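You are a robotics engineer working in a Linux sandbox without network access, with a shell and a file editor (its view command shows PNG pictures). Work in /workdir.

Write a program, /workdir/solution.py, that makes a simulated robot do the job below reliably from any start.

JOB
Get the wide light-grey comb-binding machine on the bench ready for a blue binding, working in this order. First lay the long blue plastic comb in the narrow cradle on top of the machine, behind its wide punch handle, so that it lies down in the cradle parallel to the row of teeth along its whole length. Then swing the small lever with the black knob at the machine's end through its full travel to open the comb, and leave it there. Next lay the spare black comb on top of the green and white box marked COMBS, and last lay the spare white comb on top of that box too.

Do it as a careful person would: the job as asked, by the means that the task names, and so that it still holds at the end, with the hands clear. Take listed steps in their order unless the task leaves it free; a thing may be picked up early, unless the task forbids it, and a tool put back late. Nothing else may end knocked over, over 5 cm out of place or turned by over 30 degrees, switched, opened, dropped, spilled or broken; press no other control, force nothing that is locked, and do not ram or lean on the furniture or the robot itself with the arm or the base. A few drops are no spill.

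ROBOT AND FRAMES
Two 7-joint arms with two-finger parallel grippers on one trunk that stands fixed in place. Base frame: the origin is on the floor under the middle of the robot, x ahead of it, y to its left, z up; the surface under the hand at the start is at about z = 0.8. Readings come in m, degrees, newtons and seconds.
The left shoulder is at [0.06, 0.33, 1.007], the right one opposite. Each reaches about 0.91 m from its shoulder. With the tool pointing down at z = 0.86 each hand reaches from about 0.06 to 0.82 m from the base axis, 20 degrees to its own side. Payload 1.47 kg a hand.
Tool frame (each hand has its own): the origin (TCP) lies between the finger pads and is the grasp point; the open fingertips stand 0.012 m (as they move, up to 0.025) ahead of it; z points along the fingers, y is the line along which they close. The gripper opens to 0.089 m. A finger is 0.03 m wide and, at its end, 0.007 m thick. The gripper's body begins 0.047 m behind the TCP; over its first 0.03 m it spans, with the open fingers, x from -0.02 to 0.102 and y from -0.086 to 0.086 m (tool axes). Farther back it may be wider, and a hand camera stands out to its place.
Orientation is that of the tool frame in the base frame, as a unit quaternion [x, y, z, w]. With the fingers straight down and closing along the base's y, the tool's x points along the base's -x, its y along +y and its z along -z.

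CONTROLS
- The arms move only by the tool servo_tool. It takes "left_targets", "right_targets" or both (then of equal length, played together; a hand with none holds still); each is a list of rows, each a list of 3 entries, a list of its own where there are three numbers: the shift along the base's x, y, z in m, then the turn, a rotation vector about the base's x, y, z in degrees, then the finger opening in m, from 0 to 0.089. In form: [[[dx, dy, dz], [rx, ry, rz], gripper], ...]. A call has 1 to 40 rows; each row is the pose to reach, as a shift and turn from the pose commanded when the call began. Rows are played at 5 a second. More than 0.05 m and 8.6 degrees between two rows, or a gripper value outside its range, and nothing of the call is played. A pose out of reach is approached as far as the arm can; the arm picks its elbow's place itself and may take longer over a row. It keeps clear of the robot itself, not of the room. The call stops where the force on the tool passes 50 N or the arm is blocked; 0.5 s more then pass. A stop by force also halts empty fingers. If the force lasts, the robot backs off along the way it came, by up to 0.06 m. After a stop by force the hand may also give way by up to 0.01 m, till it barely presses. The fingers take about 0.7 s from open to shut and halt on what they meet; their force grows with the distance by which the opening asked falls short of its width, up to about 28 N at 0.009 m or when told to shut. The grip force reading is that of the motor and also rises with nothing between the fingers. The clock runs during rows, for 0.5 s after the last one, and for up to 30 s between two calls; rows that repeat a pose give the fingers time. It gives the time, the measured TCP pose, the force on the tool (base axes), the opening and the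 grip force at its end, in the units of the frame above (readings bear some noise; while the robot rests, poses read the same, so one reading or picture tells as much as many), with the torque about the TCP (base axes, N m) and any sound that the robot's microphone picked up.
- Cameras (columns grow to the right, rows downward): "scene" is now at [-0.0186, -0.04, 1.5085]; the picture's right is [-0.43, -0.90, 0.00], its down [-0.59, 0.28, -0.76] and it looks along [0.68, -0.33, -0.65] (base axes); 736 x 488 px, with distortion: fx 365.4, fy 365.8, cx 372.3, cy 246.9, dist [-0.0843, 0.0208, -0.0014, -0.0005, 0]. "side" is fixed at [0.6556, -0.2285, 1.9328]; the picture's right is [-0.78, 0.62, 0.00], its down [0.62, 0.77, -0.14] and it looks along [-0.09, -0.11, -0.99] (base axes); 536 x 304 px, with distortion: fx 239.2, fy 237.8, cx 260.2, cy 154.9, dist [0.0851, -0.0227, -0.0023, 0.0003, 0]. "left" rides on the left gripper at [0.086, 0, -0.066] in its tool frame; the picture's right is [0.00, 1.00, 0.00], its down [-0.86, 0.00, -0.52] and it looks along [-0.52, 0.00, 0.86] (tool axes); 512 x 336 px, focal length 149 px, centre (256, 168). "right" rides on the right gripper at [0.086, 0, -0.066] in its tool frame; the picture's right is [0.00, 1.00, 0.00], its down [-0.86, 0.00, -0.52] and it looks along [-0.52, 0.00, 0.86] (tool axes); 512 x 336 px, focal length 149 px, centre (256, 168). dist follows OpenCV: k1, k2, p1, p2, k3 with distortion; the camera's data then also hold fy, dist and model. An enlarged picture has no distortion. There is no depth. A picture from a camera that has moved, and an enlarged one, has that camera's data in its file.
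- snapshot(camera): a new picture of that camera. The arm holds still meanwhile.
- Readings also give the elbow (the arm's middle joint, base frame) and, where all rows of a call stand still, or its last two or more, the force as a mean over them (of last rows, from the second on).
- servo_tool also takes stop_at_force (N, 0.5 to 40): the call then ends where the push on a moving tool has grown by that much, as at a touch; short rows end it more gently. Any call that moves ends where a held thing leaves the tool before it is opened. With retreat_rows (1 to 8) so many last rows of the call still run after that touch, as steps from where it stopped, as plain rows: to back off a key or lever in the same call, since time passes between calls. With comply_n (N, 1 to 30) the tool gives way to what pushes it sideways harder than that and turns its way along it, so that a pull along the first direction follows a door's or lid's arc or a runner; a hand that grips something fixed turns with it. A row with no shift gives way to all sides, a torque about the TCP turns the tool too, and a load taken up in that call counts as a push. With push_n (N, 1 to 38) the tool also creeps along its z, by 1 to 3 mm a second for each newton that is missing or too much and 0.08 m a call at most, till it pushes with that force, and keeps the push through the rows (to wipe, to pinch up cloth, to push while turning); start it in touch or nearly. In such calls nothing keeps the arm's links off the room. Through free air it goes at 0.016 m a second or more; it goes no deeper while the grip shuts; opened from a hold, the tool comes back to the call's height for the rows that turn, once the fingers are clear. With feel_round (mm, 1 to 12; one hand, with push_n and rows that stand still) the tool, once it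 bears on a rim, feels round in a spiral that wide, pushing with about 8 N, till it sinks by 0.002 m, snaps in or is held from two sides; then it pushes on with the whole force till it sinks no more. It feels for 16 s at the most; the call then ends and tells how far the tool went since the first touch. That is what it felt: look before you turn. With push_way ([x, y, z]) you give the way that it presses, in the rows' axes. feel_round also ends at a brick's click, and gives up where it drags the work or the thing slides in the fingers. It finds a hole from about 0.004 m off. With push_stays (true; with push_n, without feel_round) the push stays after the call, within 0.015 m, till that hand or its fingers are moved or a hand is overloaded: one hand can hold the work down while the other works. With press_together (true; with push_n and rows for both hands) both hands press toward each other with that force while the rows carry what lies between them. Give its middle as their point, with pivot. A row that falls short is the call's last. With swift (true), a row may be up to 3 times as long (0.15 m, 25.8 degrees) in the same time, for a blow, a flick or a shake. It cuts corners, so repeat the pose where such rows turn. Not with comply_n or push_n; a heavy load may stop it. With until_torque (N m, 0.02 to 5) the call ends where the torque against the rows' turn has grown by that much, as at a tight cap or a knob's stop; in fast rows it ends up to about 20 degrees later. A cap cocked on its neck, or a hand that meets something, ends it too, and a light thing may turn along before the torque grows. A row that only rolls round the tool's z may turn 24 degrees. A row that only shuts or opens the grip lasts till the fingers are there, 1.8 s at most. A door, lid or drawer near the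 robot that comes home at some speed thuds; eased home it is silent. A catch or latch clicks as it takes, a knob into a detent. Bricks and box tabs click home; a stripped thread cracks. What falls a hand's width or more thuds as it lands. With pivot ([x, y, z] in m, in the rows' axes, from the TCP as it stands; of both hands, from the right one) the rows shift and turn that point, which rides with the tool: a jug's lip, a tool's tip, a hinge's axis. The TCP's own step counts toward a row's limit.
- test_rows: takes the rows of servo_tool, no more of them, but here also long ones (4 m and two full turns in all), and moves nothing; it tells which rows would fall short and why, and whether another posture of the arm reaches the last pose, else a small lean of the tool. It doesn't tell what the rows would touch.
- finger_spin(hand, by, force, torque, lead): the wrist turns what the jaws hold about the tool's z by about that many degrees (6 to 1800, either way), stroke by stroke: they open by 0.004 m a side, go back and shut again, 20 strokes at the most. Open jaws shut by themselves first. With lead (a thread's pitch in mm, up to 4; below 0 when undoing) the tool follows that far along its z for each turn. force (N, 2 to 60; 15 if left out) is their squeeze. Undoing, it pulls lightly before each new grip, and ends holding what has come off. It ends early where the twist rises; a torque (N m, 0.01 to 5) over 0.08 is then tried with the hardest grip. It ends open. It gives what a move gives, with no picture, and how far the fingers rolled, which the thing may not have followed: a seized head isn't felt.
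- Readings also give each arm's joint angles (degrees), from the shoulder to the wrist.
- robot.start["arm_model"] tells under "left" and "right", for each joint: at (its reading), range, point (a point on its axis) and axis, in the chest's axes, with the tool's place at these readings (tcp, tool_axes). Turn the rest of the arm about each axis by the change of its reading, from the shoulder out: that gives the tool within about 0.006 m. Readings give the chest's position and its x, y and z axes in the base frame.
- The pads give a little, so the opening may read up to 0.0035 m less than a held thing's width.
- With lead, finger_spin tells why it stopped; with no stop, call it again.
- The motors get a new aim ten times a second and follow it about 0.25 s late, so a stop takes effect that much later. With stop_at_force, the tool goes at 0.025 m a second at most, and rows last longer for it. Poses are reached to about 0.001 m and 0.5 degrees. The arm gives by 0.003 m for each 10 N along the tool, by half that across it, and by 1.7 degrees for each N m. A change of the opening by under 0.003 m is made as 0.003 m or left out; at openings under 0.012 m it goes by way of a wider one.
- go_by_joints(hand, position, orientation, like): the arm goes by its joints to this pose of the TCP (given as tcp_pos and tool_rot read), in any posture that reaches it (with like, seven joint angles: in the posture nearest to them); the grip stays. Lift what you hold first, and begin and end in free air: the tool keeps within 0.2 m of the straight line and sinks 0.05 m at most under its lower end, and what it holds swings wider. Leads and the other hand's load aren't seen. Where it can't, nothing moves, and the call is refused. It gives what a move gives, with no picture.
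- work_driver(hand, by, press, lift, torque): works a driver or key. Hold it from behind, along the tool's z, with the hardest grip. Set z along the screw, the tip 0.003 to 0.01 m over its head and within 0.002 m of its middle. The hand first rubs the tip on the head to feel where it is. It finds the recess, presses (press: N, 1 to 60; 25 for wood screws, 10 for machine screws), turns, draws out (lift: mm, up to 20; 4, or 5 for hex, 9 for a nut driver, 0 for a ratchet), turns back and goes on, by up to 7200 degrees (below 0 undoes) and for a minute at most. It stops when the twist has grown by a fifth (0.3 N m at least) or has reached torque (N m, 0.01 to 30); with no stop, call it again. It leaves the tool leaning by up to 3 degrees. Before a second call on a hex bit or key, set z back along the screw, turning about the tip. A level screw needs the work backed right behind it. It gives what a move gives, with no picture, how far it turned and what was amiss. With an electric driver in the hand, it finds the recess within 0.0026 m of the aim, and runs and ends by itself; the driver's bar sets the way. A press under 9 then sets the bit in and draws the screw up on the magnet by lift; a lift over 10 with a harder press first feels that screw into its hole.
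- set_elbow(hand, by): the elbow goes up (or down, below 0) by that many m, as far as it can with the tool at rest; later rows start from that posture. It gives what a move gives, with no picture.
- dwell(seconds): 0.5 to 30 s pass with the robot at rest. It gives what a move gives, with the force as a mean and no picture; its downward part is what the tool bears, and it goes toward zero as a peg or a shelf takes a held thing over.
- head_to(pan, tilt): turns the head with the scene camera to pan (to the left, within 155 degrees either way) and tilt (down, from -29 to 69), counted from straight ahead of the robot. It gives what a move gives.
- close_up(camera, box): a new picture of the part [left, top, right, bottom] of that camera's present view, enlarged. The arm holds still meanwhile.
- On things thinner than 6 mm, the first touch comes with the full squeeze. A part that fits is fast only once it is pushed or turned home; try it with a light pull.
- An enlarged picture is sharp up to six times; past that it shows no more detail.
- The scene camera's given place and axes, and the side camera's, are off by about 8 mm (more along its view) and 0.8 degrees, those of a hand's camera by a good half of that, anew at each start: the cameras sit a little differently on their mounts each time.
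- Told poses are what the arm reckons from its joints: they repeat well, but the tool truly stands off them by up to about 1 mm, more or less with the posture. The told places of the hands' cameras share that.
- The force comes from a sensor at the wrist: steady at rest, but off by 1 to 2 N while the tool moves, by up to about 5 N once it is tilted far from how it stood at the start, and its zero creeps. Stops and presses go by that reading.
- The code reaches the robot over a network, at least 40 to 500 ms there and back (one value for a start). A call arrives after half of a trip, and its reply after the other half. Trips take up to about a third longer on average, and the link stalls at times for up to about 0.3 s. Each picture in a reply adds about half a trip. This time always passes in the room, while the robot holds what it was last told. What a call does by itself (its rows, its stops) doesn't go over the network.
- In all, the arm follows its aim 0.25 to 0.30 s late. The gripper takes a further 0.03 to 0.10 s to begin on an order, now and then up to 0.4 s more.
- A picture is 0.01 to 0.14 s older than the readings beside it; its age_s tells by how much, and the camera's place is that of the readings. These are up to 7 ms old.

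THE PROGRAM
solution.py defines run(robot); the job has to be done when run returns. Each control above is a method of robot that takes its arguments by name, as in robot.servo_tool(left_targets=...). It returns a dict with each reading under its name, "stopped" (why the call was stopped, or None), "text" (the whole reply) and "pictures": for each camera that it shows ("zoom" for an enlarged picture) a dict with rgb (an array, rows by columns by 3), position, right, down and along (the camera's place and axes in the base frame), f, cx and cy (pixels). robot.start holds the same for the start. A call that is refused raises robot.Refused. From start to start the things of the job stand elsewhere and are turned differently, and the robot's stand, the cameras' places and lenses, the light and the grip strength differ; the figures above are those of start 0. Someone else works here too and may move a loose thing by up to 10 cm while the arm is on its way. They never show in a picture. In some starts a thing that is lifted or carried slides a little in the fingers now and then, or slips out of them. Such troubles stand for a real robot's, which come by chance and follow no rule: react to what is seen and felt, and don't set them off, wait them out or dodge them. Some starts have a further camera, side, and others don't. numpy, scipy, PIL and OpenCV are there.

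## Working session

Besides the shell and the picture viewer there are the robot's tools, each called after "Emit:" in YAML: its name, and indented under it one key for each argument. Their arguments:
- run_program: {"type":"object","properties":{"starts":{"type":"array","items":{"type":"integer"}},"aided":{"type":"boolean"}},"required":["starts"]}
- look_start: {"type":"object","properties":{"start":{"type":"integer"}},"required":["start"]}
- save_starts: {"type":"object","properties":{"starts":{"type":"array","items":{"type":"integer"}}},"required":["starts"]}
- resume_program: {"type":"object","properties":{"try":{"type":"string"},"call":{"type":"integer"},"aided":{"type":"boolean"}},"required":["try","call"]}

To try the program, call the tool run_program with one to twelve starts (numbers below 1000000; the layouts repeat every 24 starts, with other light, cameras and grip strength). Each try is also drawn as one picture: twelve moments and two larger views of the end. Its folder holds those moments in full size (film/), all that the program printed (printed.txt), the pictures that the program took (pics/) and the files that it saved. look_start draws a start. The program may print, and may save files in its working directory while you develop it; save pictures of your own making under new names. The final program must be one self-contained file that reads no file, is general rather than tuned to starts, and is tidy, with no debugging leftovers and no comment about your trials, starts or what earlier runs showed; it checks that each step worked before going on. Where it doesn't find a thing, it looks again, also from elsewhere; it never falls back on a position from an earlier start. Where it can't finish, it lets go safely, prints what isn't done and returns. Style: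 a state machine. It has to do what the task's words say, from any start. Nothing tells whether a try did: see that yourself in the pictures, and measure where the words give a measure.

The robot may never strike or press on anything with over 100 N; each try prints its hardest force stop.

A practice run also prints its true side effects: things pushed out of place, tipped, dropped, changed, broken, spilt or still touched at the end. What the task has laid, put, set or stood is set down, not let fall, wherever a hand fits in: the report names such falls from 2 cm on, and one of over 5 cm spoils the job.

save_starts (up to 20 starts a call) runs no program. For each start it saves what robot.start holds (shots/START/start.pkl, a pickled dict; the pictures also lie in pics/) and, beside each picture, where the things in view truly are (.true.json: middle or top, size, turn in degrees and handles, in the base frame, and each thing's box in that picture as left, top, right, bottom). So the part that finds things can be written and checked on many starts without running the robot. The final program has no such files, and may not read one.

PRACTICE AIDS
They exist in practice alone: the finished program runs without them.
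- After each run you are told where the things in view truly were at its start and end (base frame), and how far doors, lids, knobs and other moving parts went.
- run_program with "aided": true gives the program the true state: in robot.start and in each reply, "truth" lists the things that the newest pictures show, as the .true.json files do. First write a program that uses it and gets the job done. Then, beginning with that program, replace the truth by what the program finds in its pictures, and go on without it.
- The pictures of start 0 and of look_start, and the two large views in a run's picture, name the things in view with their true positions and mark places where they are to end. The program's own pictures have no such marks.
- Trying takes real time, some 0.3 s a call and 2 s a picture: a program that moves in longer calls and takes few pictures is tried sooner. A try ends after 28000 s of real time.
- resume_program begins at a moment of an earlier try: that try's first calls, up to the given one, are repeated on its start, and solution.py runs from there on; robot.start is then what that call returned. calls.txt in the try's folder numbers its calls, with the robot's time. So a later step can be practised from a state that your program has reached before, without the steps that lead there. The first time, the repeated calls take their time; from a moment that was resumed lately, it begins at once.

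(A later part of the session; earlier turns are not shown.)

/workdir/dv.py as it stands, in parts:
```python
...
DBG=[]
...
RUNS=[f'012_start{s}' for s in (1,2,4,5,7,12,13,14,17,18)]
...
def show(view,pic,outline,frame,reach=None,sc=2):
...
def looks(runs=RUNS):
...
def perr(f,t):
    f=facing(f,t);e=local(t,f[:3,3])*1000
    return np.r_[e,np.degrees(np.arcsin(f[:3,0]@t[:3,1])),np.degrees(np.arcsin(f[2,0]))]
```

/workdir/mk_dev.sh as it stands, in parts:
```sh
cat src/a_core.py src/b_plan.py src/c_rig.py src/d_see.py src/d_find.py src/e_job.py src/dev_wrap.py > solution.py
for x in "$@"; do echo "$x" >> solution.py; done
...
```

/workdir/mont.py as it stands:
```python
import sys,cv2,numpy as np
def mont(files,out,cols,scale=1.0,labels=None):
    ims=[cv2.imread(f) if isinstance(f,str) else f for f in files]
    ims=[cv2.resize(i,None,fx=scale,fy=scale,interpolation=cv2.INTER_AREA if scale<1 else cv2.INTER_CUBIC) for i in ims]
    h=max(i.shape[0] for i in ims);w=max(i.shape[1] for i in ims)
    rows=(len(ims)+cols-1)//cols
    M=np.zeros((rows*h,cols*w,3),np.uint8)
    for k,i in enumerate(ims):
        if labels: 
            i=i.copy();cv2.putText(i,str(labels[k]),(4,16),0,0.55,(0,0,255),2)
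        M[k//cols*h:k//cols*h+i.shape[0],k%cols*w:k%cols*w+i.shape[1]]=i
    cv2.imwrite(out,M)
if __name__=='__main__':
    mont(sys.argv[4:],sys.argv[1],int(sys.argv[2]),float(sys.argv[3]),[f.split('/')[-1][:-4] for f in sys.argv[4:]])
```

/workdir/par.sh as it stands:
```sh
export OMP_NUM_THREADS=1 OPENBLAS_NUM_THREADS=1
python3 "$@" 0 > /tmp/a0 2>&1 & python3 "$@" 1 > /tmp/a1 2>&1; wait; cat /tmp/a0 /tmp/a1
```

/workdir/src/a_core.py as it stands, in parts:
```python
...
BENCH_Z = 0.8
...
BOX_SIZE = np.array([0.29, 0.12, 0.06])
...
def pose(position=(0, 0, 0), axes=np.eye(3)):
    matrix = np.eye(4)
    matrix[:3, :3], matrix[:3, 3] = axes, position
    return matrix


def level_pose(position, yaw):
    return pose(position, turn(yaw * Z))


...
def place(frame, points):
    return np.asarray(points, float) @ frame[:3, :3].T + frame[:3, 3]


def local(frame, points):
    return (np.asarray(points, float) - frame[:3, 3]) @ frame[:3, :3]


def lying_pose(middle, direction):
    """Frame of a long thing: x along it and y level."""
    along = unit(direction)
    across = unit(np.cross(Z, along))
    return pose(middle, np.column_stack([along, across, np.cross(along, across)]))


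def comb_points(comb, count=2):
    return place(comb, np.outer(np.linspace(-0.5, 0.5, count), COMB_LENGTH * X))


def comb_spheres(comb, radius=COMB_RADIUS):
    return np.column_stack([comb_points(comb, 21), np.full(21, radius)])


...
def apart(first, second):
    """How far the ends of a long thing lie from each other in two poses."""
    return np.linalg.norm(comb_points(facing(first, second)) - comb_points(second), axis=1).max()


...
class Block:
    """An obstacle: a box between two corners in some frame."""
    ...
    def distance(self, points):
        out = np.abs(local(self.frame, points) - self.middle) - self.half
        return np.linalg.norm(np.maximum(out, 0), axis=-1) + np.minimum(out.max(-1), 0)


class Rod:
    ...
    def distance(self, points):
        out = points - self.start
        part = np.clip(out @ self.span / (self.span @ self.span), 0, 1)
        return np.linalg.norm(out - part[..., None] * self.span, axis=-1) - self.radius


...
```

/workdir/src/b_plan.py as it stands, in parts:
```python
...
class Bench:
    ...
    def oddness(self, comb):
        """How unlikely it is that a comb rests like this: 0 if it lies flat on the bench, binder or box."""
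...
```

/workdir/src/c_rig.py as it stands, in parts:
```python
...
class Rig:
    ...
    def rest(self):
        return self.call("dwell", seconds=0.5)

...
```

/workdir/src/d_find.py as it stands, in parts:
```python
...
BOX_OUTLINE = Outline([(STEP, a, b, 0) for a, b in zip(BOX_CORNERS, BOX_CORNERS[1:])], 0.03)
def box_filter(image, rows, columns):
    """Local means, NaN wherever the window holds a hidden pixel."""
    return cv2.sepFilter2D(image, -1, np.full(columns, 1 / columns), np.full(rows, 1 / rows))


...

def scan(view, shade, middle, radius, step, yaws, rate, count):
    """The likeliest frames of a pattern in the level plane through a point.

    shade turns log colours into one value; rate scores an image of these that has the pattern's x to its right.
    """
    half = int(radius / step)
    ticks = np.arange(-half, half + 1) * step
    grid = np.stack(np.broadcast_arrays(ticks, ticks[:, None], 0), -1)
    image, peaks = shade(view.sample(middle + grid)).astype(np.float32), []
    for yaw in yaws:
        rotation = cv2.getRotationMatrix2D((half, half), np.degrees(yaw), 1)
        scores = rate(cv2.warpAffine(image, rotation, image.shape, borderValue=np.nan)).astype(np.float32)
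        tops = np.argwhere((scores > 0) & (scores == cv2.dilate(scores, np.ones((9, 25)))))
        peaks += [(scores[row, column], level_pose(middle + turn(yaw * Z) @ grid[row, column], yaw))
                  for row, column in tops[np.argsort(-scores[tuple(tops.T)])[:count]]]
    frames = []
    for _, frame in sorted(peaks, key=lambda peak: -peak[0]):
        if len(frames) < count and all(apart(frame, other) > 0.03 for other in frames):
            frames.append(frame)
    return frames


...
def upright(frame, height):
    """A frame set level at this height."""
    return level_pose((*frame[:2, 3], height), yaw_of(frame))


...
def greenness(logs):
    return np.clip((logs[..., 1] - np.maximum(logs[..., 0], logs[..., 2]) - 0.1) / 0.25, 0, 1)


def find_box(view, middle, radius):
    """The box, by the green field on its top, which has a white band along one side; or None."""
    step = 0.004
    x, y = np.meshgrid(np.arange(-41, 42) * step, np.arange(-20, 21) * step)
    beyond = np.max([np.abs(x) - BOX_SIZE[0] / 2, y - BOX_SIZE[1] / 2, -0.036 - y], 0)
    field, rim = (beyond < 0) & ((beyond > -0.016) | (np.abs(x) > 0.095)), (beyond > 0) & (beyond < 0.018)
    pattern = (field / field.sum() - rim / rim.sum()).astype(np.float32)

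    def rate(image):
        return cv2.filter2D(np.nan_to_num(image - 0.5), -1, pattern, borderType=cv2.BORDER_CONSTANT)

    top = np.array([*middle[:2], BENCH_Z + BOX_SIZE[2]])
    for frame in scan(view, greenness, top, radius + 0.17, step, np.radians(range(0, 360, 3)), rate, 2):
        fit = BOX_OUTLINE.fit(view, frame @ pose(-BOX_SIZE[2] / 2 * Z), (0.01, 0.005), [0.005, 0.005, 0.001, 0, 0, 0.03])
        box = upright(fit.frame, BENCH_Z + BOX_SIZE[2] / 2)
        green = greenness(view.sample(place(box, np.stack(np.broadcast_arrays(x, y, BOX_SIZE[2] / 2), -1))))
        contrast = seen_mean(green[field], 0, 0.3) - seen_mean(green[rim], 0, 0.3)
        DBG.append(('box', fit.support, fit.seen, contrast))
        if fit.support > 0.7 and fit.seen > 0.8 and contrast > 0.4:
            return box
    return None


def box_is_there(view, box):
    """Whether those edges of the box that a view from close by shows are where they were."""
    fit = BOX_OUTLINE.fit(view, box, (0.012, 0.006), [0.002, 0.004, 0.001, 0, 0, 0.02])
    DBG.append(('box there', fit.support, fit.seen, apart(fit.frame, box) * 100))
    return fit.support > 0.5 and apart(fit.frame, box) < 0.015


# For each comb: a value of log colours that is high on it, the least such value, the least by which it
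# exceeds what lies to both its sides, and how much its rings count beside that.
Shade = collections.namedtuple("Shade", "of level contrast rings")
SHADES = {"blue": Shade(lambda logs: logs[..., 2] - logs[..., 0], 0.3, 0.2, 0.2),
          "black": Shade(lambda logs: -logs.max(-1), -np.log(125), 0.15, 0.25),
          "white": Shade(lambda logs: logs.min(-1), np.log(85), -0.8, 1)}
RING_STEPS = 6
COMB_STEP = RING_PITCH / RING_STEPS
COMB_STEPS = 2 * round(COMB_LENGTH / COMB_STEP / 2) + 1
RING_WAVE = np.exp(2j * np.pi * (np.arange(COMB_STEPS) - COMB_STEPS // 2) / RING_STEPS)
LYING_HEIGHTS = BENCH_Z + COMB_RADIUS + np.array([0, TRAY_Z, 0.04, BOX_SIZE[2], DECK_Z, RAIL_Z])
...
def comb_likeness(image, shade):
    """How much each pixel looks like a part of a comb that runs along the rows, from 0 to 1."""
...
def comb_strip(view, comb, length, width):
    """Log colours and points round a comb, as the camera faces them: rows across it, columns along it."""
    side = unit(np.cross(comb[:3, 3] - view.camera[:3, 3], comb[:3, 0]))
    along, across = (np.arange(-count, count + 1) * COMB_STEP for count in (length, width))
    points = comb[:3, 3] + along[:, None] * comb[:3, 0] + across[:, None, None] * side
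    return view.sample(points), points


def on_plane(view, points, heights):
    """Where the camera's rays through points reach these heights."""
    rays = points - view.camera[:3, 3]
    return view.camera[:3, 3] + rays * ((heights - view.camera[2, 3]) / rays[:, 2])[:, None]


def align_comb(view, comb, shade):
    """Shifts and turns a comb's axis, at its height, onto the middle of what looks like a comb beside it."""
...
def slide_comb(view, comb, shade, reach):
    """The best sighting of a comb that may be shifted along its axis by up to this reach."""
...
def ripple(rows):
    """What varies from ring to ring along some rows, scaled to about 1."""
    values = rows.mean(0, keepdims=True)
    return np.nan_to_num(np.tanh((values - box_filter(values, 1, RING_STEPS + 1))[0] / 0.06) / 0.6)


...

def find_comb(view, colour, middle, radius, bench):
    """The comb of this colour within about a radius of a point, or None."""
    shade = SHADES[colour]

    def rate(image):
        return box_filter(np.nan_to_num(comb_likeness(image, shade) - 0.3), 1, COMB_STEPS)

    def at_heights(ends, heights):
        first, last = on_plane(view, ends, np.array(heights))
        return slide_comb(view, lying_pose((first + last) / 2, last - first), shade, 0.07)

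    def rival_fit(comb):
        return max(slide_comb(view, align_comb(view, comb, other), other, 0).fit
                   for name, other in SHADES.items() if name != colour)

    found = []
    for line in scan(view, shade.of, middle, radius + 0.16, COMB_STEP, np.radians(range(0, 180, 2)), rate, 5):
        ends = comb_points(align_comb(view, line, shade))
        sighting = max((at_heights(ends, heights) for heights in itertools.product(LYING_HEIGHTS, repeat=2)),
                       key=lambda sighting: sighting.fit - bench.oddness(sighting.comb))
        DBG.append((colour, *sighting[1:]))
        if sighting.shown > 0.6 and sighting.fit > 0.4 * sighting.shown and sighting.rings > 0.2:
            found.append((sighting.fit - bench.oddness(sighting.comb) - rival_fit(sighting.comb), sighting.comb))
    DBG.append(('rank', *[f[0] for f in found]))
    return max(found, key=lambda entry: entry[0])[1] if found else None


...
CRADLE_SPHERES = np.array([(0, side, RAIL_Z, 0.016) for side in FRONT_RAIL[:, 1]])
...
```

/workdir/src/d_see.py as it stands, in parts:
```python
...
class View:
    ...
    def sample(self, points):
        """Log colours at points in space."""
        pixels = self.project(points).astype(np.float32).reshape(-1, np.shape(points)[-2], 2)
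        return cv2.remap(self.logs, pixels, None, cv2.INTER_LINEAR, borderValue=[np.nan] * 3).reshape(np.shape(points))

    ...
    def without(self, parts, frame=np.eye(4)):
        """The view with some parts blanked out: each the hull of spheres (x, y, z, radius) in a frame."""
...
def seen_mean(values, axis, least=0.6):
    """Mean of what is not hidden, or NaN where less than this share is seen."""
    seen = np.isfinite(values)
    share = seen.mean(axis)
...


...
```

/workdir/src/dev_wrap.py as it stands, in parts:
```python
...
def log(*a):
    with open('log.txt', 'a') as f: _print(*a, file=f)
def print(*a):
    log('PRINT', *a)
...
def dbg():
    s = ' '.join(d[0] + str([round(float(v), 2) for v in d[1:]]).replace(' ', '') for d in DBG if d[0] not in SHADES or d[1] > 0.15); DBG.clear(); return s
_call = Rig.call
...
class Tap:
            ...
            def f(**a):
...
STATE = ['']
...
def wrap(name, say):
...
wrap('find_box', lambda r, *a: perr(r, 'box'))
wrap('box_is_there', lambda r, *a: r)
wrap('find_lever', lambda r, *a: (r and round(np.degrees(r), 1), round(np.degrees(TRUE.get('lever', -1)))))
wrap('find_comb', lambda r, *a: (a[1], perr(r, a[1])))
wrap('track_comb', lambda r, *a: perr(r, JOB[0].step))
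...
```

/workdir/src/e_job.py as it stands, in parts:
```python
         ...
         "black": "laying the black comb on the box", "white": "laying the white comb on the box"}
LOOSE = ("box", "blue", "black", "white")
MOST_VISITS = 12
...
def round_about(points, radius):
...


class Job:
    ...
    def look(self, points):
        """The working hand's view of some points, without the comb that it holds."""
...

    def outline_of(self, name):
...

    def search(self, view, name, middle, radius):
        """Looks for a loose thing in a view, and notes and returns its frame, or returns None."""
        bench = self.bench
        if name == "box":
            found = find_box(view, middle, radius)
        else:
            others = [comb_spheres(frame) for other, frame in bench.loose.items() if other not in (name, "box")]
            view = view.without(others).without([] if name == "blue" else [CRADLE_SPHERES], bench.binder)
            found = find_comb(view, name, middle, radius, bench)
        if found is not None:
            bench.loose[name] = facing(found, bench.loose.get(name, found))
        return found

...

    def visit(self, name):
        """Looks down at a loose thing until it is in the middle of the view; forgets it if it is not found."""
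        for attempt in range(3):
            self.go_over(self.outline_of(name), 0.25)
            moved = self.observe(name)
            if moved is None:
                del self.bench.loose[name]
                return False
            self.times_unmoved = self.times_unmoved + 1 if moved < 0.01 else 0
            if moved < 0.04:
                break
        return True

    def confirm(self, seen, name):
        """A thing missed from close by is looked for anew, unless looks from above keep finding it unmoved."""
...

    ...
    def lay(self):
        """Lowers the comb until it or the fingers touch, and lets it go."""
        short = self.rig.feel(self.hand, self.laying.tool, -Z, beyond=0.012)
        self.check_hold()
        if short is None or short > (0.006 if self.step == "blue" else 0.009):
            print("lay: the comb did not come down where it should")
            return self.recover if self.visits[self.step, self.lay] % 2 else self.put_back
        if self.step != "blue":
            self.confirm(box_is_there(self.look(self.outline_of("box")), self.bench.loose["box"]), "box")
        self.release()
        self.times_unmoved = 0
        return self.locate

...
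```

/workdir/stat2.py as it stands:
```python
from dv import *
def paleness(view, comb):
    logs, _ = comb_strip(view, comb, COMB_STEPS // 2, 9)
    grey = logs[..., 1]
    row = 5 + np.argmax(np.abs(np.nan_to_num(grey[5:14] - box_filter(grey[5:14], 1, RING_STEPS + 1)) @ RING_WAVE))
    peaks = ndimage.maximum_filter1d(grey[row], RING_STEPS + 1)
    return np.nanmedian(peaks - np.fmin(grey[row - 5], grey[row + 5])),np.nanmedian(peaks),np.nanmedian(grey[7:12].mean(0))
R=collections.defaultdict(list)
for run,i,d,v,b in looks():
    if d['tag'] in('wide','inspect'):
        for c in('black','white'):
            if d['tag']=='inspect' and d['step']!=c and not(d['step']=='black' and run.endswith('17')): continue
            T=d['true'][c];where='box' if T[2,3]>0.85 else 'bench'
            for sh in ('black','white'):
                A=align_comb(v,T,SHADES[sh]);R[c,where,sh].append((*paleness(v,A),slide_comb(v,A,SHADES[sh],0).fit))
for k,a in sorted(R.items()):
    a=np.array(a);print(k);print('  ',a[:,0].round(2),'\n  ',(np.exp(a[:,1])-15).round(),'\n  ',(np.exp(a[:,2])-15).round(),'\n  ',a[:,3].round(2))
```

```bash
cd /workdir && cat > ed.py <<'EOF'
def sub(path, old, new):
    s=open(path).read(); assert s.count(old)==1,(path,old,s.count(old)); open(path,'w').write(s.replace(old,new))
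def cut(path, a, b, new):
    s=open(path).read(); i=s.index(a); j=s.index(b,i) if b else len(s); open(path,'w').write(s[:i]+new+s[j:])
A,B,C,D,F,J,W=['/workdir/src/'+n+'.py' for n in('a_core','b_plan','c_rig','d_see','d_find','e_job','dev_wrap')]
EOF
python3 - <<'EOF'
from ed import *
sub(F,'''def scan(view''','''def in_line(first, second):
    """Whether two frames of a long thing overlap on about the same line."""
    ends = local(first, comb_points(second))
    return np.abs(ends[:, 1]).max() < 0.028 and abs(ends[:, 0].mean()) < 0.2


def scan(view''')
sub(F,'all(apart(frame, other) > 0.03 for other in frames)','not any(in_line(frame, other) for other in frames)')
cut(F,'def find_box(','# For each comb','''# The box's top is a green field, but for a white band along the side of its -y.
GREEN_FIELD = Block(pose(0.012 * Y), [(-BOX_SIZE[0] / 2, -0.048, -1), (BOX_SIZE[0] / 2, 0.048, 1)])
BOX_STEP = 0.004
BOX_GRID = np.stack(np.broadcast_arrays(np.arange(-41, 42) * BOX_STEP, np.arange(-14, 21)[:, None] * BOX_STEP,
                                        BOX_SIZE[2] / 2), -1)
FIELD_RIM = np.abs(GREEN_FIELD.distance(BOX_GRID) + 0.009) < 0.008
FIELD_BORDER = np.abs(GREEN_FIELD.distance(BOX_GRID) - 0.009) < 0.008


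def field_contrast(view, box):
    """By how much the rim of the box's field is greener than what borders on it, as far as they show."""
    green = greenness(view.sample(place(box, BOX_GRID)))
    return seen_mean(green[FIELD_RIM], 0, 0.05) - seen_mean(green[FIELD_BORDER], 0, 0.05)


def find_box(view, middle, radius):
    """The box within about a radius of a point, or None."""
    pattern = (FIELD_RIM / FIELD_RIM.sum() - FIELD_BORDER / FIELD_BORDER.sum()).astype(np.float32)

    def rate(image):
        return cv2.filter2D(np.nan_to_num(image - 0.5), -1, pattern, borderType=cv2.BORDER_CONSTANT)

    top, found = np.array([*middle[:2], BENCH_Z + BOX_SIZE[2]]), []
    for field in scan(view, greenness, top, radius + 0.17, BOX_STEP, np.radians(range(0, 180, 3)), rate, 2):
        for flip in (0, np.pi):
            guess = field @ level_pose(-BOX_SIZE[2] / 2 * Z, flip) @ np.linalg.inv(GREEN_FIELD.frame)
            fit = BOX_OUTLINE.fit(view, guess, (0.01, 0.005), [0.005, 0.005, 0.001, 0, 0, 0.03])
            box = upright(fit.frame, BENCH_Z + BOX_SIZE[2] / 2)
            contrast = field_contrast(view, box)
            DBG.append(('box', fit.support, fit.seen, contrast))
            if fit.support > 0.6 and fit.seen > 0.75 and contrast > 0.5:
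                found.append((fit.support + contrast, box))
    return max(found, key=lambda entry: entry[0])[1] if found else None


''')
cut(F,'# For each comb','RING_STEPS =','''# For each comb: a value of log colours that is high on it, the least such value, the least by which it
# exceeds what lies to both its sides, how much its rings count beside that, and the sign of its paleness.
Shade = collections.namedtuple("Shade", "of level contrast rings pale")
SHADES = {"blue": Shade(lambda logs: logs[..., 2] - logs[..., 0], 0.3, 0.2, 0.2, 0),
          "black": Shade(lambda logs: -logs.max(-1), -np.log(125), 0.15, 0.25, -1),
          "white": Shade(lambda logs: logs.min(-1), np.log(85), -0.8, 1, 1)}
''')
cut(F,'def find_comb(','PALM =','''def paleness(view, comb):
    """How much brighter than the darker of its sides a comb's row of rings gets: high for a white comb, even in shade."""
    grey = comb_strip(view, comb, COMB_STEPS // 2, 9)[0][..., 1]
    row = 5 + np.argmax([abs(ripple(grey[[index]]) @ RING_WAVE) for index in range(5, 14)])
    peaks = ndimage.maximum_filter1d(np.nan_to_num(grey[row]), RING_STEPS + 1)
    over = (peaks - np.fmin(grey[row - 5], grey[row + 5]))[np.isfinite(grey[row])]
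    return np.nanmedian(over) - 0.15 if np.isfinite(over).any() else 0.0


def find_comb(view, shade, middle, radius, oddness, least_shown):
    """The comb of this shade within about a radius of a point, or None. oddness rates the ways in which it may rest."""
    def rate(image):
        return box_filter(np.nan_to_num(comb_likeness(image, shade) - 0.3), 1, COMB_STEPS)

    def at_heights(ends, heights):
        first, last = on_plane(view, ends, np.array(heights))
        return slide_comb(view, lying_pose((first + last) / 2, last - first), shade, 0.1)

    found = []
    for line in scan(view, shade.of, middle, radius + 0.16, COMB_STEP, np.radians(range(0, 180, 2)), rate, 4):
        ends = comb_points(align_comb(view, line, shade))
        comb, fit, shown, rings = max((at_heights(ends, heights) for heights in itertools.product(LYING_HEIGHTS, repeat=2)),
                                      key=lambda sighting: sighting.fit - oddness(sighting.comb))
        pale = shade.pale * paleness(view, comb)
        DBG.append(('comb', fit, shown, rings, pale))
        if shown > least_shown and fit > 0.42 * shown and rings > 0.2 and pale > -0.3:
            found.append((fit - oddness(comb) + min(pale, 0.3) / 2, comb))
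    return max(found, key=lambda entry: entry[0])[1] if found else None


''')
sub(J,'LOOSE = ("box", "blue", "black", "white")','LOOSE = ("box", "blue", "white", "black")')
cut(J,'    def search(self','    def visit(self','''    def search(self, view, name, middle, radius, least_shown=0.6):
        """Looks for a loose thing in a view, and notes and returns its frame, or returns None."""
        bench = self.bench
        view = view.without([comb_spheres(frame) for other, frame in bench.loose.items() if other not in (name, "box")])
        if name == "box":
            found = find_box(view, middle, radius)
        else:
            view = view.without([] if name == "blue" else [CRADLE_SPHERES], bench.binder)
            found = find_comb(view, SHADES[name], middle, radius, bench.oddness, least_shown)
        if found is not None:
            bench.loose[name] = found
        return found

    def observe(self, name, least_shown=0.85):
        """Looks, from where the hand is, round a loose thing's last known place; returns how far it moved, or None."""
        before, view = self.bench.loose[name], self.look(round_about(self.outline_of(name), 0.1))
        found = self.search(view, name, before[:3, 3], 0.12, least_shown)
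        return None if found is None else apart(found, before)

''')
sub(J,'moved = self.observe(name)','moved = self.observe(name, 0.6)')
sub(J,'''            self.confirm(box_is_there(self.look(self.outline_of("box")), self.bench.loose["box"]), "box")''',
'''            self.confirm(field_contrast(self.look(self.outline_of("box")), self.bench.loose["box"]) > 0.5, "box")''')
sub(W,"wrap('box_is_there', lambda r, *a: r)","_fc = field_contrast\ndef field_contrast(v, b):\n    r = _fc(v, b)\n    if STATE[0] == 'lay': log('  contrast', round(float(r), 2))\n    return r")
sub(W,"wrap('find_comb', lambda r, *a: (a[1], perr(r, a[1])))","NAME = {id(v): k for k, v in SHADES.items()}\nwrap('find_comb', lambda r, *a: (NAME[id(a[1])], perr(r, NAME[id(a[1])])))")
sub(W,"if d[0] not in SHADES or d[1] > 0.15","if d[0] not in ('comb', 'box') or d[1] > (0.25 if d[0] == 'comb' else 0.5)")
sub(W,"(r and round(np.degrees(r), 1), round","(r and float(round(np.degrees(r), 1)), round")
EOF
cat > t_box.py <<'EOF'
from dv import *
for run,i,d,v,b in looks(RUNS[int(sys.argv[1])::2]):
    T=d['true']['box'];DBG.clear()
    if d['tag']=='wide' or (d['tag'] in('inspect',) and d['step'] in('black','white')):
        v=v.without([comb_spheres(d['true'][c]) for c in SHADES])
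        if d['tag']=='wide': f=find_box(v,place(b.binder,(-0.2,0.4,0)),0.3)
        else: f=find_box(v,T[:3,3]+[0.02,-0.01,0],0.12)
        print(d['tag'],run[9:],i,None if f is None else (perr(f,T)[[0,1,3]].round(1),f[:3,0]@T[:3,0]>0),[np.round(x[1:],2).tolist() for x in DBG if x[1]>0.5])
    if d['tag']=='low' and d['step']!='blue':
        print('low',run[9:],i,np.array([field_contrast(v,T@pose((x,y,0))) for x,y in((0,0),(0,.004),(0,-.004),(0,.01),(0,-.01),(0,.02),(0,-.02),(0,.04),(0,-.04),(.05,0),(-.05,0))]))
EOF
sh par.sh t_box.py | sort -s -k1,1 | cut -c1-130
```

```text
inspect 1 15 (array([ 0.3, -0.2,  0.3]), np.True_) [[0.99, 0.93, 0.95]]
inspect 1 20 (array([-0.1, -0.4,  0.4]), np.True_) [[0.95, 0.87, 0.92]]
inspect 4 13 (array([-1. , -0.7,  0.5]), np.True_) [[0.9, 0.9, 0.9]]
inspect 4 18 (array([-0. , -1.2, -0.3]), np.True_) [[0.9, 0.87, 0.81]]
inspect 7 13 (array([ 2.1, -0.5, -0. ]), np.True_) [[0.95, 0.93, 0.93]]
inspect 7 18 (array([ 2.2, -0.3, -0. ]), np.True_) [[0.96, 0.87, 0.86]]
inspect 17 13 None [[0.99, 0.7, 0.92]]
inspect 17 15 (array([-0.1, -1.6,  1.3]), np.True_) [[0.96, 0.83, 0.93]]
inspect 17 20 (array([ 2.2, -1.1,  1.3]), np.True_) [[0.99, 0.87, 0.88]]
inspect 2 13 (array([-1.3,  0.9, -0.2]), np.True_) [[0.87, 0.93, 0.96], [0.51, 0.93, 0.93]]
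inspect 2 18 (array([-1. ,  0.2, -0.3]), np.True_) [[0.98, 0.87, 0.93], [0.51, 0.73, 0.87]]
inspect 5 11 (array([ 3.1, -1.2,  0.5]), np.True_) [[0.54, 1.0, 0.88], [0.99, 0.87, 0.86], [0.52, 0.93, 0.51]]
inspect 5 16 (array([-0.6, -1.7,  0.6]), np.True_) [[0.95, 0.93, 0.92]]
inspect 5 21 (array([-0.5, -2.1,  0.6]), np.True_) [[0.99, 0.87, 0.81]]
inspect 12 13 (array([-2.1,  1.5, -0.3]), np.True_) [[0.97, 0.9, 0.94]]
inspect 12 18 (array([-1.8,  1.3, -0.3]), np.True_) [[0.96, 0.87, 0.92]]
inspect 14 13 (array([-0.2, -2. ,  0. ]), np.True_) [[0.98, 0.93, 0.95]]
inspect 14 18 (array([-0.1, -2.2,  0. ]), np.True_) [[0.99, 0.87, 0.81], [0.51, 0.87, 0.85]]
low 1 14 [ 0.92  0.79  0.76  0.46  0.26 -0.08 -0.35 -0.26  0.1   0.92  0.89]
low 1 19 [ 0.98  0.71  0.82  0.24  0.4   0.21 -0.31 -0.09  0.06  0.98  0.69]
low 4 12 [ 0.93  0.8   0.76  0.42  0.27 -0.11 -0.37 -0.27  0.11  0.93  0.91]
low 4 17 [ 0.92  0.67  0.75  0.28  0.33  0.22 -0.3  -0.03  0.13  0.94  0.66]
low 7 12 [ 0.93  0.81  0.76  0.5   0.2  -0.08 -0.35 -0.25  0.12  0.93  0.79]
low 7 17 [ 0.99  0.72  0.76  0.29  0.33  0.21 -0.3  -0.07  0.06  1.    0.64]
low 17 12 [ 0.83  0.84  0.61  0.52  0.17 -0.07 -0.3  -0.25  0.08  0.83  0.8 ]
low 17 19 [ 0.93  0.74  0.81  0.47  0.44  0.32 -0.09  0.06  0.15  0.85  0.67]
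low 2 12 [ 0.93  0.86  0.73  0.47  0.27 -0.07 -0.35 -0.3   0.09  0.92  0.91]
low 2 17 [ 0.97  0.71  0.78  0.32  0.36  0.24 -0.29 -0.05  0.07  0.98  0.68]
low 5 15 [ 0.91  0.78  0.75  0.47  0.22 -0.08 -0.35 -0.27  0.1   0.91  0.88]
low 5 20 [ 0.97  0.71  0.88  0.25  0.36  0.26 -0.33 -0.13  0.07  0.97  0.69]
low 12 12 [ 0.91  0.82  0.74  0.51  0.2  -0.08 -0.37 -0.28  0.12  0.91  0.89]
low 12 17 [ 1.    0.74  0.77  0.36  0.29  0.21 -0.3  -0.08  0.06  1.    0.67]
low 14 12 [ 0.92  0.76  0.79  0.36  0.42 -0.04 -0.33 -0.33  0.1   0.92  0.85]
low 14 17 [ 0.71  0.49  0.73  0.2   0.31  0.21 -0.25 -0.12  0.08  0.67  0.69]
wide 1 1 (array([-0.8,  0.6,  0.4]), np.True_) [[0.53, 1.0, 0.88], [0.97, 1.0, 0.95]]
wide 4 1 (array([-1.8, -0.9, -0.3]), np.True_) [[0.91, 1.0, 0.88]]
wide 7 1 (array([ 2.7, -0.5, -0.1]), np.True_) [[0.99, 1.0, 0.94]]
wide 13 1 (array([-0.2,  1.4,  0.1]), np.True_) [[0.98, 1.0, 0.93]]
wide 17 1 None [[0.98, 0.6, 0.94]]
wide 2 1 (array([-0.8, -0.6, -0.1]), np.True_) [[0.98, 1.0, 0.93], [0.54, 1.0, 0.93], [0.64, 1.0, 0.45]]
wide 5 1 (array([ 0.6, -0.7,  0.5]), np.True_) [[0.92, 0.97, 0.89], [0.59, 1.0, 0.66]]
wide 12 1 (array([ 1.4,  0.1, -0.2]), np.True_) [[0.91, 1.0, 0.93], [0.51, 1.0, 0.39]]
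wide 14 1 (array([-2.8, -2.6,  0.1]), np.True_) [[0.89, 1.0, 0.94], [0.52, 1.0, 0.91], [0.55, 1.0, 0.67]]
wide 18 1 (array([ 1.2, -1.5,  0.8]), np.True_) [[0.84, 1.0, 0.96]]
```

```bash
cd /workdir && python3 - <<'EOF'
from ed import *
sub(J,'''        bench = self.bench
        view = view.without([comb_spheres(frame) for other, frame in bench.loose.items() if other not in (name, "box")])
        if name == "box":
            found = find_box(view, middle, radius)
        else:
            view = view.without([] if name == "blue" else [CRADLE_SPHERES], bench.binder)
''','''        bench = self.bench
        others = [comb_spheres(frame) for other, frame in bench.loose.items() if other not in (name, "box")]
        if name == "box":
            found = find_box(view.without([comb for comb in others if comb[0, 2] > BENCH_Z + BOX_SIZE[2]]), middle, radius)
        else:
            view = view.without(others).without([] if name == "blue" else [CRADLE_SPHERES], bench.binder)
''')
EOF
cat > t_comb.py <<'EOF'
from dv import *
rng=np.random.default_rng(1)
tags=sys.argv[1].split(',');runs=RUNS[int(sys.argv[2])::2];first=set()
for run,i,d,v,b in looks(runs):
    if d['tag'] in tags:
        cols=['blue'] if d['tag']=='binder' else ['black','white'] if d['tag']=='wide' else [d['step']]
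        for c in cols:
            T=d['true'][c];DBG.clear();t0=time.time();w=v.without([] if c=='blue' else [CRADLE_SPHERES],b.binder)
            if d['tag'] in('wide','binder'): f=find_comb(w,SHADES[c],place(b.binder,(-0.2,0.4 if c!='blue' else 0,0.02)),0.22,b.oddness,0.6)
            else: f=find_comb(w,SHADES[c],T[:3,3]+[*rng.normal(0,0.04,2),0],0.12,b.oddness,0.6)
            e=None if f is None else perr(f,T).round().astype(int)
            ok=[np.round(x[1:],2).tolist() for x in DBG if x[1]>0.36*x[2] and x[2]>0.6 and x[3]>0.15]
            if e is None or len(ok)>1 or np.abs(e).max()>5: print(d['tag'][:4],c,run[9:],i,e,ok)
EOF
sh par.sh t_comb.py inspect,wide,binder | sort -s -k1,2
```

```text
bind blue 1 0 [-2 -2  0  1  0] [[0.62, 0.98, 0.65, 0.0], [0.35, 0.96, 0.34, 0.0]]
bind blue 1 21 [-1 -1  0  1  0] [[0.67, 0.95, 1.04, 0.0], [0.42, 0.93, 0.67, -0.0], [0.39, 0.92, 0.73, -0.0]]
bind blue 4 0 [ 0 -6  0  0  0] [[0.47, 0.98, 0.65, 0.0]]
bind blue 4 19 [ 2 -3  0  0  0] [[0.66, 0.95, 1.1, -0.0], [0.39, 0.92, 0.72, -0.0]]
bind blue 7 0 [-3 -7  0  0  0] [[0.59, 0.98, 0.33, -0.0]]
bind blue 7 19 [-2 -5  0 -1  0] [[0.68, 0.95, 0.97, -0.0], [0.48, 0.93, 0.84, -0.0]]
bind blue 13 0 [-2 -7  0  0  0] [[0.64, 0.98, 0.55, 0.0], [0.35, 0.96, 0.2, -0.0]]
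bind blue 17 0 [-5 -8  0  0  0] [[0.66, 0.98, 0.74, 0.0]]
bind blue 17 21 [ 0 -5  0  0  0] [[0.69, 0.95, 1.07, 0.0], [0.37, 0.92, 0.69, -0.0]]
bind blue 2 0 None [[0.53, 0.98, 0.18, 0.0]]
bind blue 5 22 [-2 -5  0  0  0] [[0.65, 0.95, 0.96, -0.0], [0.43, 0.93, 0.69, -0.0]]
bind blue 14 0 [-3 -2  0  0  0] [[0.59, 0.98, 0.41, 0.0], [0.35, 0.96, 0.26, 0.0]]
bind blue 14 19 [-2 -1  0  0  0] [[0.69, 0.95, 1.08, -0.0], [0.49, 0.94, 0.77, -0.0]]
insp black 7 13 [ 4 -1  0  0  0] [[0.61, 0.87, 0.69, 0.29], [0.46, 0.77, 0.68, 0.25]]
insp black 17 13 [ 3 -2  0  0  0] [[0.54, 0.86, 0.5, 0.31], [0.64, 0.94, 0.96, -0.13], [0.41, 0.73, 0.64, 0.39]]
insp black 5 16 [ 3 -5  0 -1  0] [[0.51, 0.87, 0.41, 0.16], [0.32, 0.79, 0.32, 0.12]]
insp black 14 13 None [[0.58, 0.93, 0.58, -0.32]]
insp blue 1 8 [ 0 -1  0  0  0] [[0.61, 0.87, 0.95, -0.0], [0.32, 0.61, 0.78, -0.0]]
insp blue 4 6 [0 0 0 1 0] [[0.59, 0.86, 1.03, -0.0], [0.41, 0.79, 0.81, -0.0]]
insp blue 7 6 [-5  0  0  1  0] [[0.61, 0.88, 0.98, -0.0], [0.43, 0.74, 0.92, -0.0]]
insp blue 5 6 [-3 -1  0  2  0] [[0.59, 0.87, 0.92, -0.0], [0.26, 0.62, 0.69, -0.0]]
insp blue 12 6 [ 0 -4  0  0  0] [[0.67, 0.92, 1.0, -0.0], [0.39, 0.76, 0.75, -0.0], [0.31, 0.64, 0.87, -0.0]]
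insp blue 14 6 [1 0 0 1 0] [[0.6, 0.86, 1.07, -0.0], [0.42, 0.75, 0.88, -0.0]]
insp blue 18 3 [ 0 -1  0  1  0] [[0.53, 0.83, 0.52, 0.0], [0.25, 0.63, 0.49, -0.0]]
insp blue 18 8 [ 1 -3  0  0  0] [[0.61, 0.87, 0.94, -0.0], [0.29, 0.61, 0.62, 0.0], [0.3, 0.66, 0.85, -0.0]]
insp white 4 18 [9 2 0 0 0] [[0.6, 0.87, 1.01, 0.69], [0.46, 0.85, 0.91, 0.74]]
insp white 7 18 [-3  2  0 -1  0] [[0.54, 0.86, 0.97, 0.56], [0.45, 0.8, 1.0, 0.4]]
insp white 17 15 [4 0 0 2 0] [[0.61, 0.87, 1.04, 0.36], [0.35, 0.66, 0.89, 0.25]]
insp white 17 20 [ 6  0  0 -1  0] [[0.6, 0.87, 0.97, 0.82]]
insp white 2 18 [2 1 0 0 0] [[0.59, 0.85, 0.99, 0.58], [0.49, 0.85, 0.85, 0.5], [0.57, 0.88, 1.02, 0.69]]
insp white 5 21 [3 0 0 0 0] [[0.6, 0.86, 0.95, 0.78], [0.46, 0.86, 0.95, 0.81]]
insp white 12 18 [ 1  2  0 -1  0] [[0.6, 0.86, 0.94, 0.7], [0.6, 0.85, 0.98, 0.62]]
insp white 14 18 [-1  0  0  0  0] [[0.7, 0.93, 1.1, 1.04], [0.37, 0.75, 0.76, 0.27], [0.31, 0.78, 0.55, 0.41]]
wide black 1 1 [-1  1  0  0  0] [[0.65, 0.93, 0.7, 0.59], [0.3, 0.82, 0.19, 0.34], [0.43, 0.7, 0.49, 0.67]]
wide black 7 1 [ 3 -1  0  0  0] [[0.68, 0.92, 0.8, 0.44], [0.44, 0.65, 0.67, 0.69]]
wide black 17 1 [5 0 0 1 0] [[0.71, 0.95, 0.95, -0.01], [0.68, 0.93, 0.92, 0.82]]
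wide black 2 1 [-1  0  0  0  0] [[0.69, 0.96, 0.79, 0.46], [0.44, 0.7, 0.59, 0.6]]
wide black 5 1 [ 1 -1  0  0  0] [[0.68, 0.93, 0.89, 0.5], [0.46, 0.71, 0.67, 0.67]]
wide black 12 1 [-1  1  0  0  0] [[0.67, 0.95, 0.78, 0.46], [0.43, 0.72, 0.43, 0.62]]
wide black 18 1 [-2  0  0  1  0] [[0.67, 0.92, 0.79, 0.6], [0.49, 0.71, 0.73, 0.83]]
wide white 1 1 [-1  2  0  0  0] [[0.64, 0.93, 0.98, 0.22], [0.57, 0.94, 0.81, -0.67]]
wide white 7 1 [3 1 0 0 0] [[0.65, 0.94, 1.08, 0.23], [0.6, 0.96, 0.94, 0.14]]
wide white 13 1 [0 3 0 1 0] [[0.63, 0.93, 1.0, 0.23], [0.59, 0.96, 0.93, -0.09]]
wide white 17 1 [43 -3  0  1  0] [[0.49, 0.8, 0.99, 0.03]]
wide white 2 1 [-7  1  0  0  0] [[0.7, 0.96, 1.09, 0.2], [0.6, 0.96, 0.8, 0.16]]
wide white 5 1 [1 0 0 1 0] [[0.65, 0.93, 1.11, 0.25], [0.58, 0.95, 0.91, -0.66]]
wide white 12 1 [-7  2  0  0  0] [[0.66, 0.96, 1.09, 0.18], [0.59, 0.96, 0.8, -0.61]]
wide white 14 1 [-5 -1  0  0  0] [[0.67, 0.95, 1.09, 0.22], [0.57, 0.96, 0.85, -0.6]]
wide white 18 1 [-7  2  0  0  0] [[0.64, 0.94, 0.95, 0.21], [0.57, 0.94, 0.88, -0.68]]
```

```bash
cd /workdir && python3 - <<'EOF'
from ed import *
cut(F,'def paleness(','def find_comb(','''def paleness(view, comb):
    """By how much a comb's row of rings gets brighter than the darker of its sides: a white one does, even in shade."""
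    grey = comb_strip(view, comb, COMB_STEPS // 2, 9)[0][..., 1]
    swings = np.nan_to_num(grey - box_filter(grey, 1, RING_STEPS + 1)) @ RING_WAVE
    row = 5 + np.argmax(np.abs(swings[5:14]))
    peaks = ndimage.maximum_filter1d(np.nan_to_num(grey[row]), RING_STEPS + 1)
    over = (peaks - np.fmin(grey[row - 5], grey[row + 5]))[np.isfinite(grey[row])]
    return np.nanmedian(over) if np.isfinite(over).any() else 0.0


''')
sub(F,'''        if shown > least_shown and fit > 0.42 * shown and rings > 0.2 and pale > -0.3:
            found.append((fit - oddness(comb) + min(pale, 0.3) / 2, comb))''','''        if shown > least_shown and fit > 0.42 * shown and rings > 0.05 + shade.rings / 2 and pale > shade.least_pale:
            found.append((fit - oddness(comb) + min(pale, 0.2) / 2, comb))''')
cut(F,'# For each comb','RING_STEPS =','''# For each comb: a value of log colours that is high on it, the least such value, the least by which it exceeds
# what lies to both its sides, how much its rings count beside that, the sign of its paleness and the least of that.
Shade = collections.namedtuple("Shade", "of level contrast rings pale least_pale")
SHADES = {"blue": Shade(lambda logs: logs[..., 2] - logs[..., 0], 0.3, 0.2, 0.1, 0, -1),
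          "black": Shade(lambda logs: -logs.max(-1), -np.log(125), 0.15, 0.25, -1, -0.6),
          "white": Shade(lambda logs: logs.min(-1), np.log(85), -0.8, 1, 1, -0.1)}
''')
EOF
sed -i 's/if e is None or len(ok)>1 or np.abs(e).max()>5/if e is None or sum(x[0]>0.5 for x in ok)>1 or np.abs(e).max()>5 or min(x[3] for x in ok)<0/' t_comb.py; sh par.sh t_comb.py inspect,wide,binder | sort -s -k1,2
```

```text
bind blue 4 0 [ 0 -6  0  0  0] [[0.5, 0.98, 0.65, 0.0]]
bind blue 7 0 [-2 -7  0  0  0] [[0.6, 0.98, 0.29, 0.0]]
bind blue 7 19 [-2 -5  0 -1  0] [[0.72, 0.95, 0.97, 0.0], [0.52, 0.93, 0.84, -0.0]]
bind blue 13 0 [-2 -8  0  0  0] [[0.64, 0.98, 0.48, 0.0], [0.38, 0.96, 0.2, -0.0]]
bind blue 17 0 [-5 -8  0  0  0] [[0.66, 0.98, 0.64, 0.0]]
bind blue 2 0 None []
bind blue 14 19 [-2 -1  0  0  0] [[0.73, 0.95, 1.08, -0.0], [0.53, 0.94, 0.77, -0.0]]
insp black 1 15 [ 5 -2  0 -1  0] [[0.51, 0.87, 0.29, -0.04]]
insp black 4 13 [ 0 -4  0 -1  0] [[0.5, 0.85, 0.38, -0.21]]
insp black 17 13 [ 3 -2  0  0  0] [[0.54, 0.86, 0.5, 0.16], [0.64, 0.94, 0.96, -0.1], [0.41, 0.73, 0.64, 0.24]]
insp black 2 13 [ 0 -1  0  0  0] [[0.64, 0.85, 0.97, -0.03]]
insp black 5 16 [ 3 -5  0 -1  0] [[0.51, 0.87, 0.41, 0.01], [0.32, 0.79, 0.32, -0.08]]
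insp black 12 13 [1 2 0 0 0] [[0.62, 0.86, 0.89, -0.08]]
insp white 4 18 [9 2 0 0 0] [[0.6, 0.87, 1.01, 1.19], [0.46, 0.85, 0.91, 0.89]]
insp white 17 20 [ 6  0  0 -1  0] [[0.6, 0.87, 0.97, 0.95]]
insp white 2 18 [2 1 0 0 0] [[0.59, 0.85, 0.99, 0.85], [0.49, 0.85, 0.85, 0.65], [0.57, 0.88, 1.02, 0.74]]
insp white 12 18 [ 1  2  0 -1  0] [[0.6, 0.86, 0.94, 0.85], [0.6, 0.85, 0.98, 0.77]]
wide black 17 1 [5 0 0 1 0] [[0.71, 0.95, 0.95, -0.16], [0.68, 0.93, 0.92, 0.67]]
wide white 1 1 [-1  2  0  0  0] [[0.64, 0.93, 0.98, 0.41], [0.57, 0.94, 0.81, -0.52]]
wide white 7 1 [3 1 0 0 0] [[0.65, 0.94, 1.08, 0.38], [0.6, 0.96, 0.94, -0.41]]
wide white 13 1 [0 3 0 1 0] [[0.63, 0.93, 1.0, 0.35], [0.59, 0.96, 0.93, -0.44]]
wide white 17 1 [43 -3  0  1  0] [[0.49, 0.8, 0.99, 0.38]]
wide white 2 1 [-7  1  0  0  0] [[0.7, 0.96, 1.09, 0.38], [0.6, 0.96, 0.8, -0.46]]
wide white 5 1 [1 0 0 1 0] [[0.65, 0.93, 1.11, 0.4], [0.58, 0.95, 0.91, -0.51]]
wide white 12 1 [-7  2  0  0  0] [[0.66, 0.96, 1.09, 0.26], [0.59, 0.96, 0.8, -0.46]]
wide white 14 1 [-5 -1  0  0  0] [[0.67, 0.95, 1.09, 0.35], [0.57, 0.96, 0.85, -0.45]]
wide white 18 1 [-7  2  0  0  0] [[0.64, 0.94, 0.95, 0.36], [0.57, 0.94, 0.88, -0.53]]
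```

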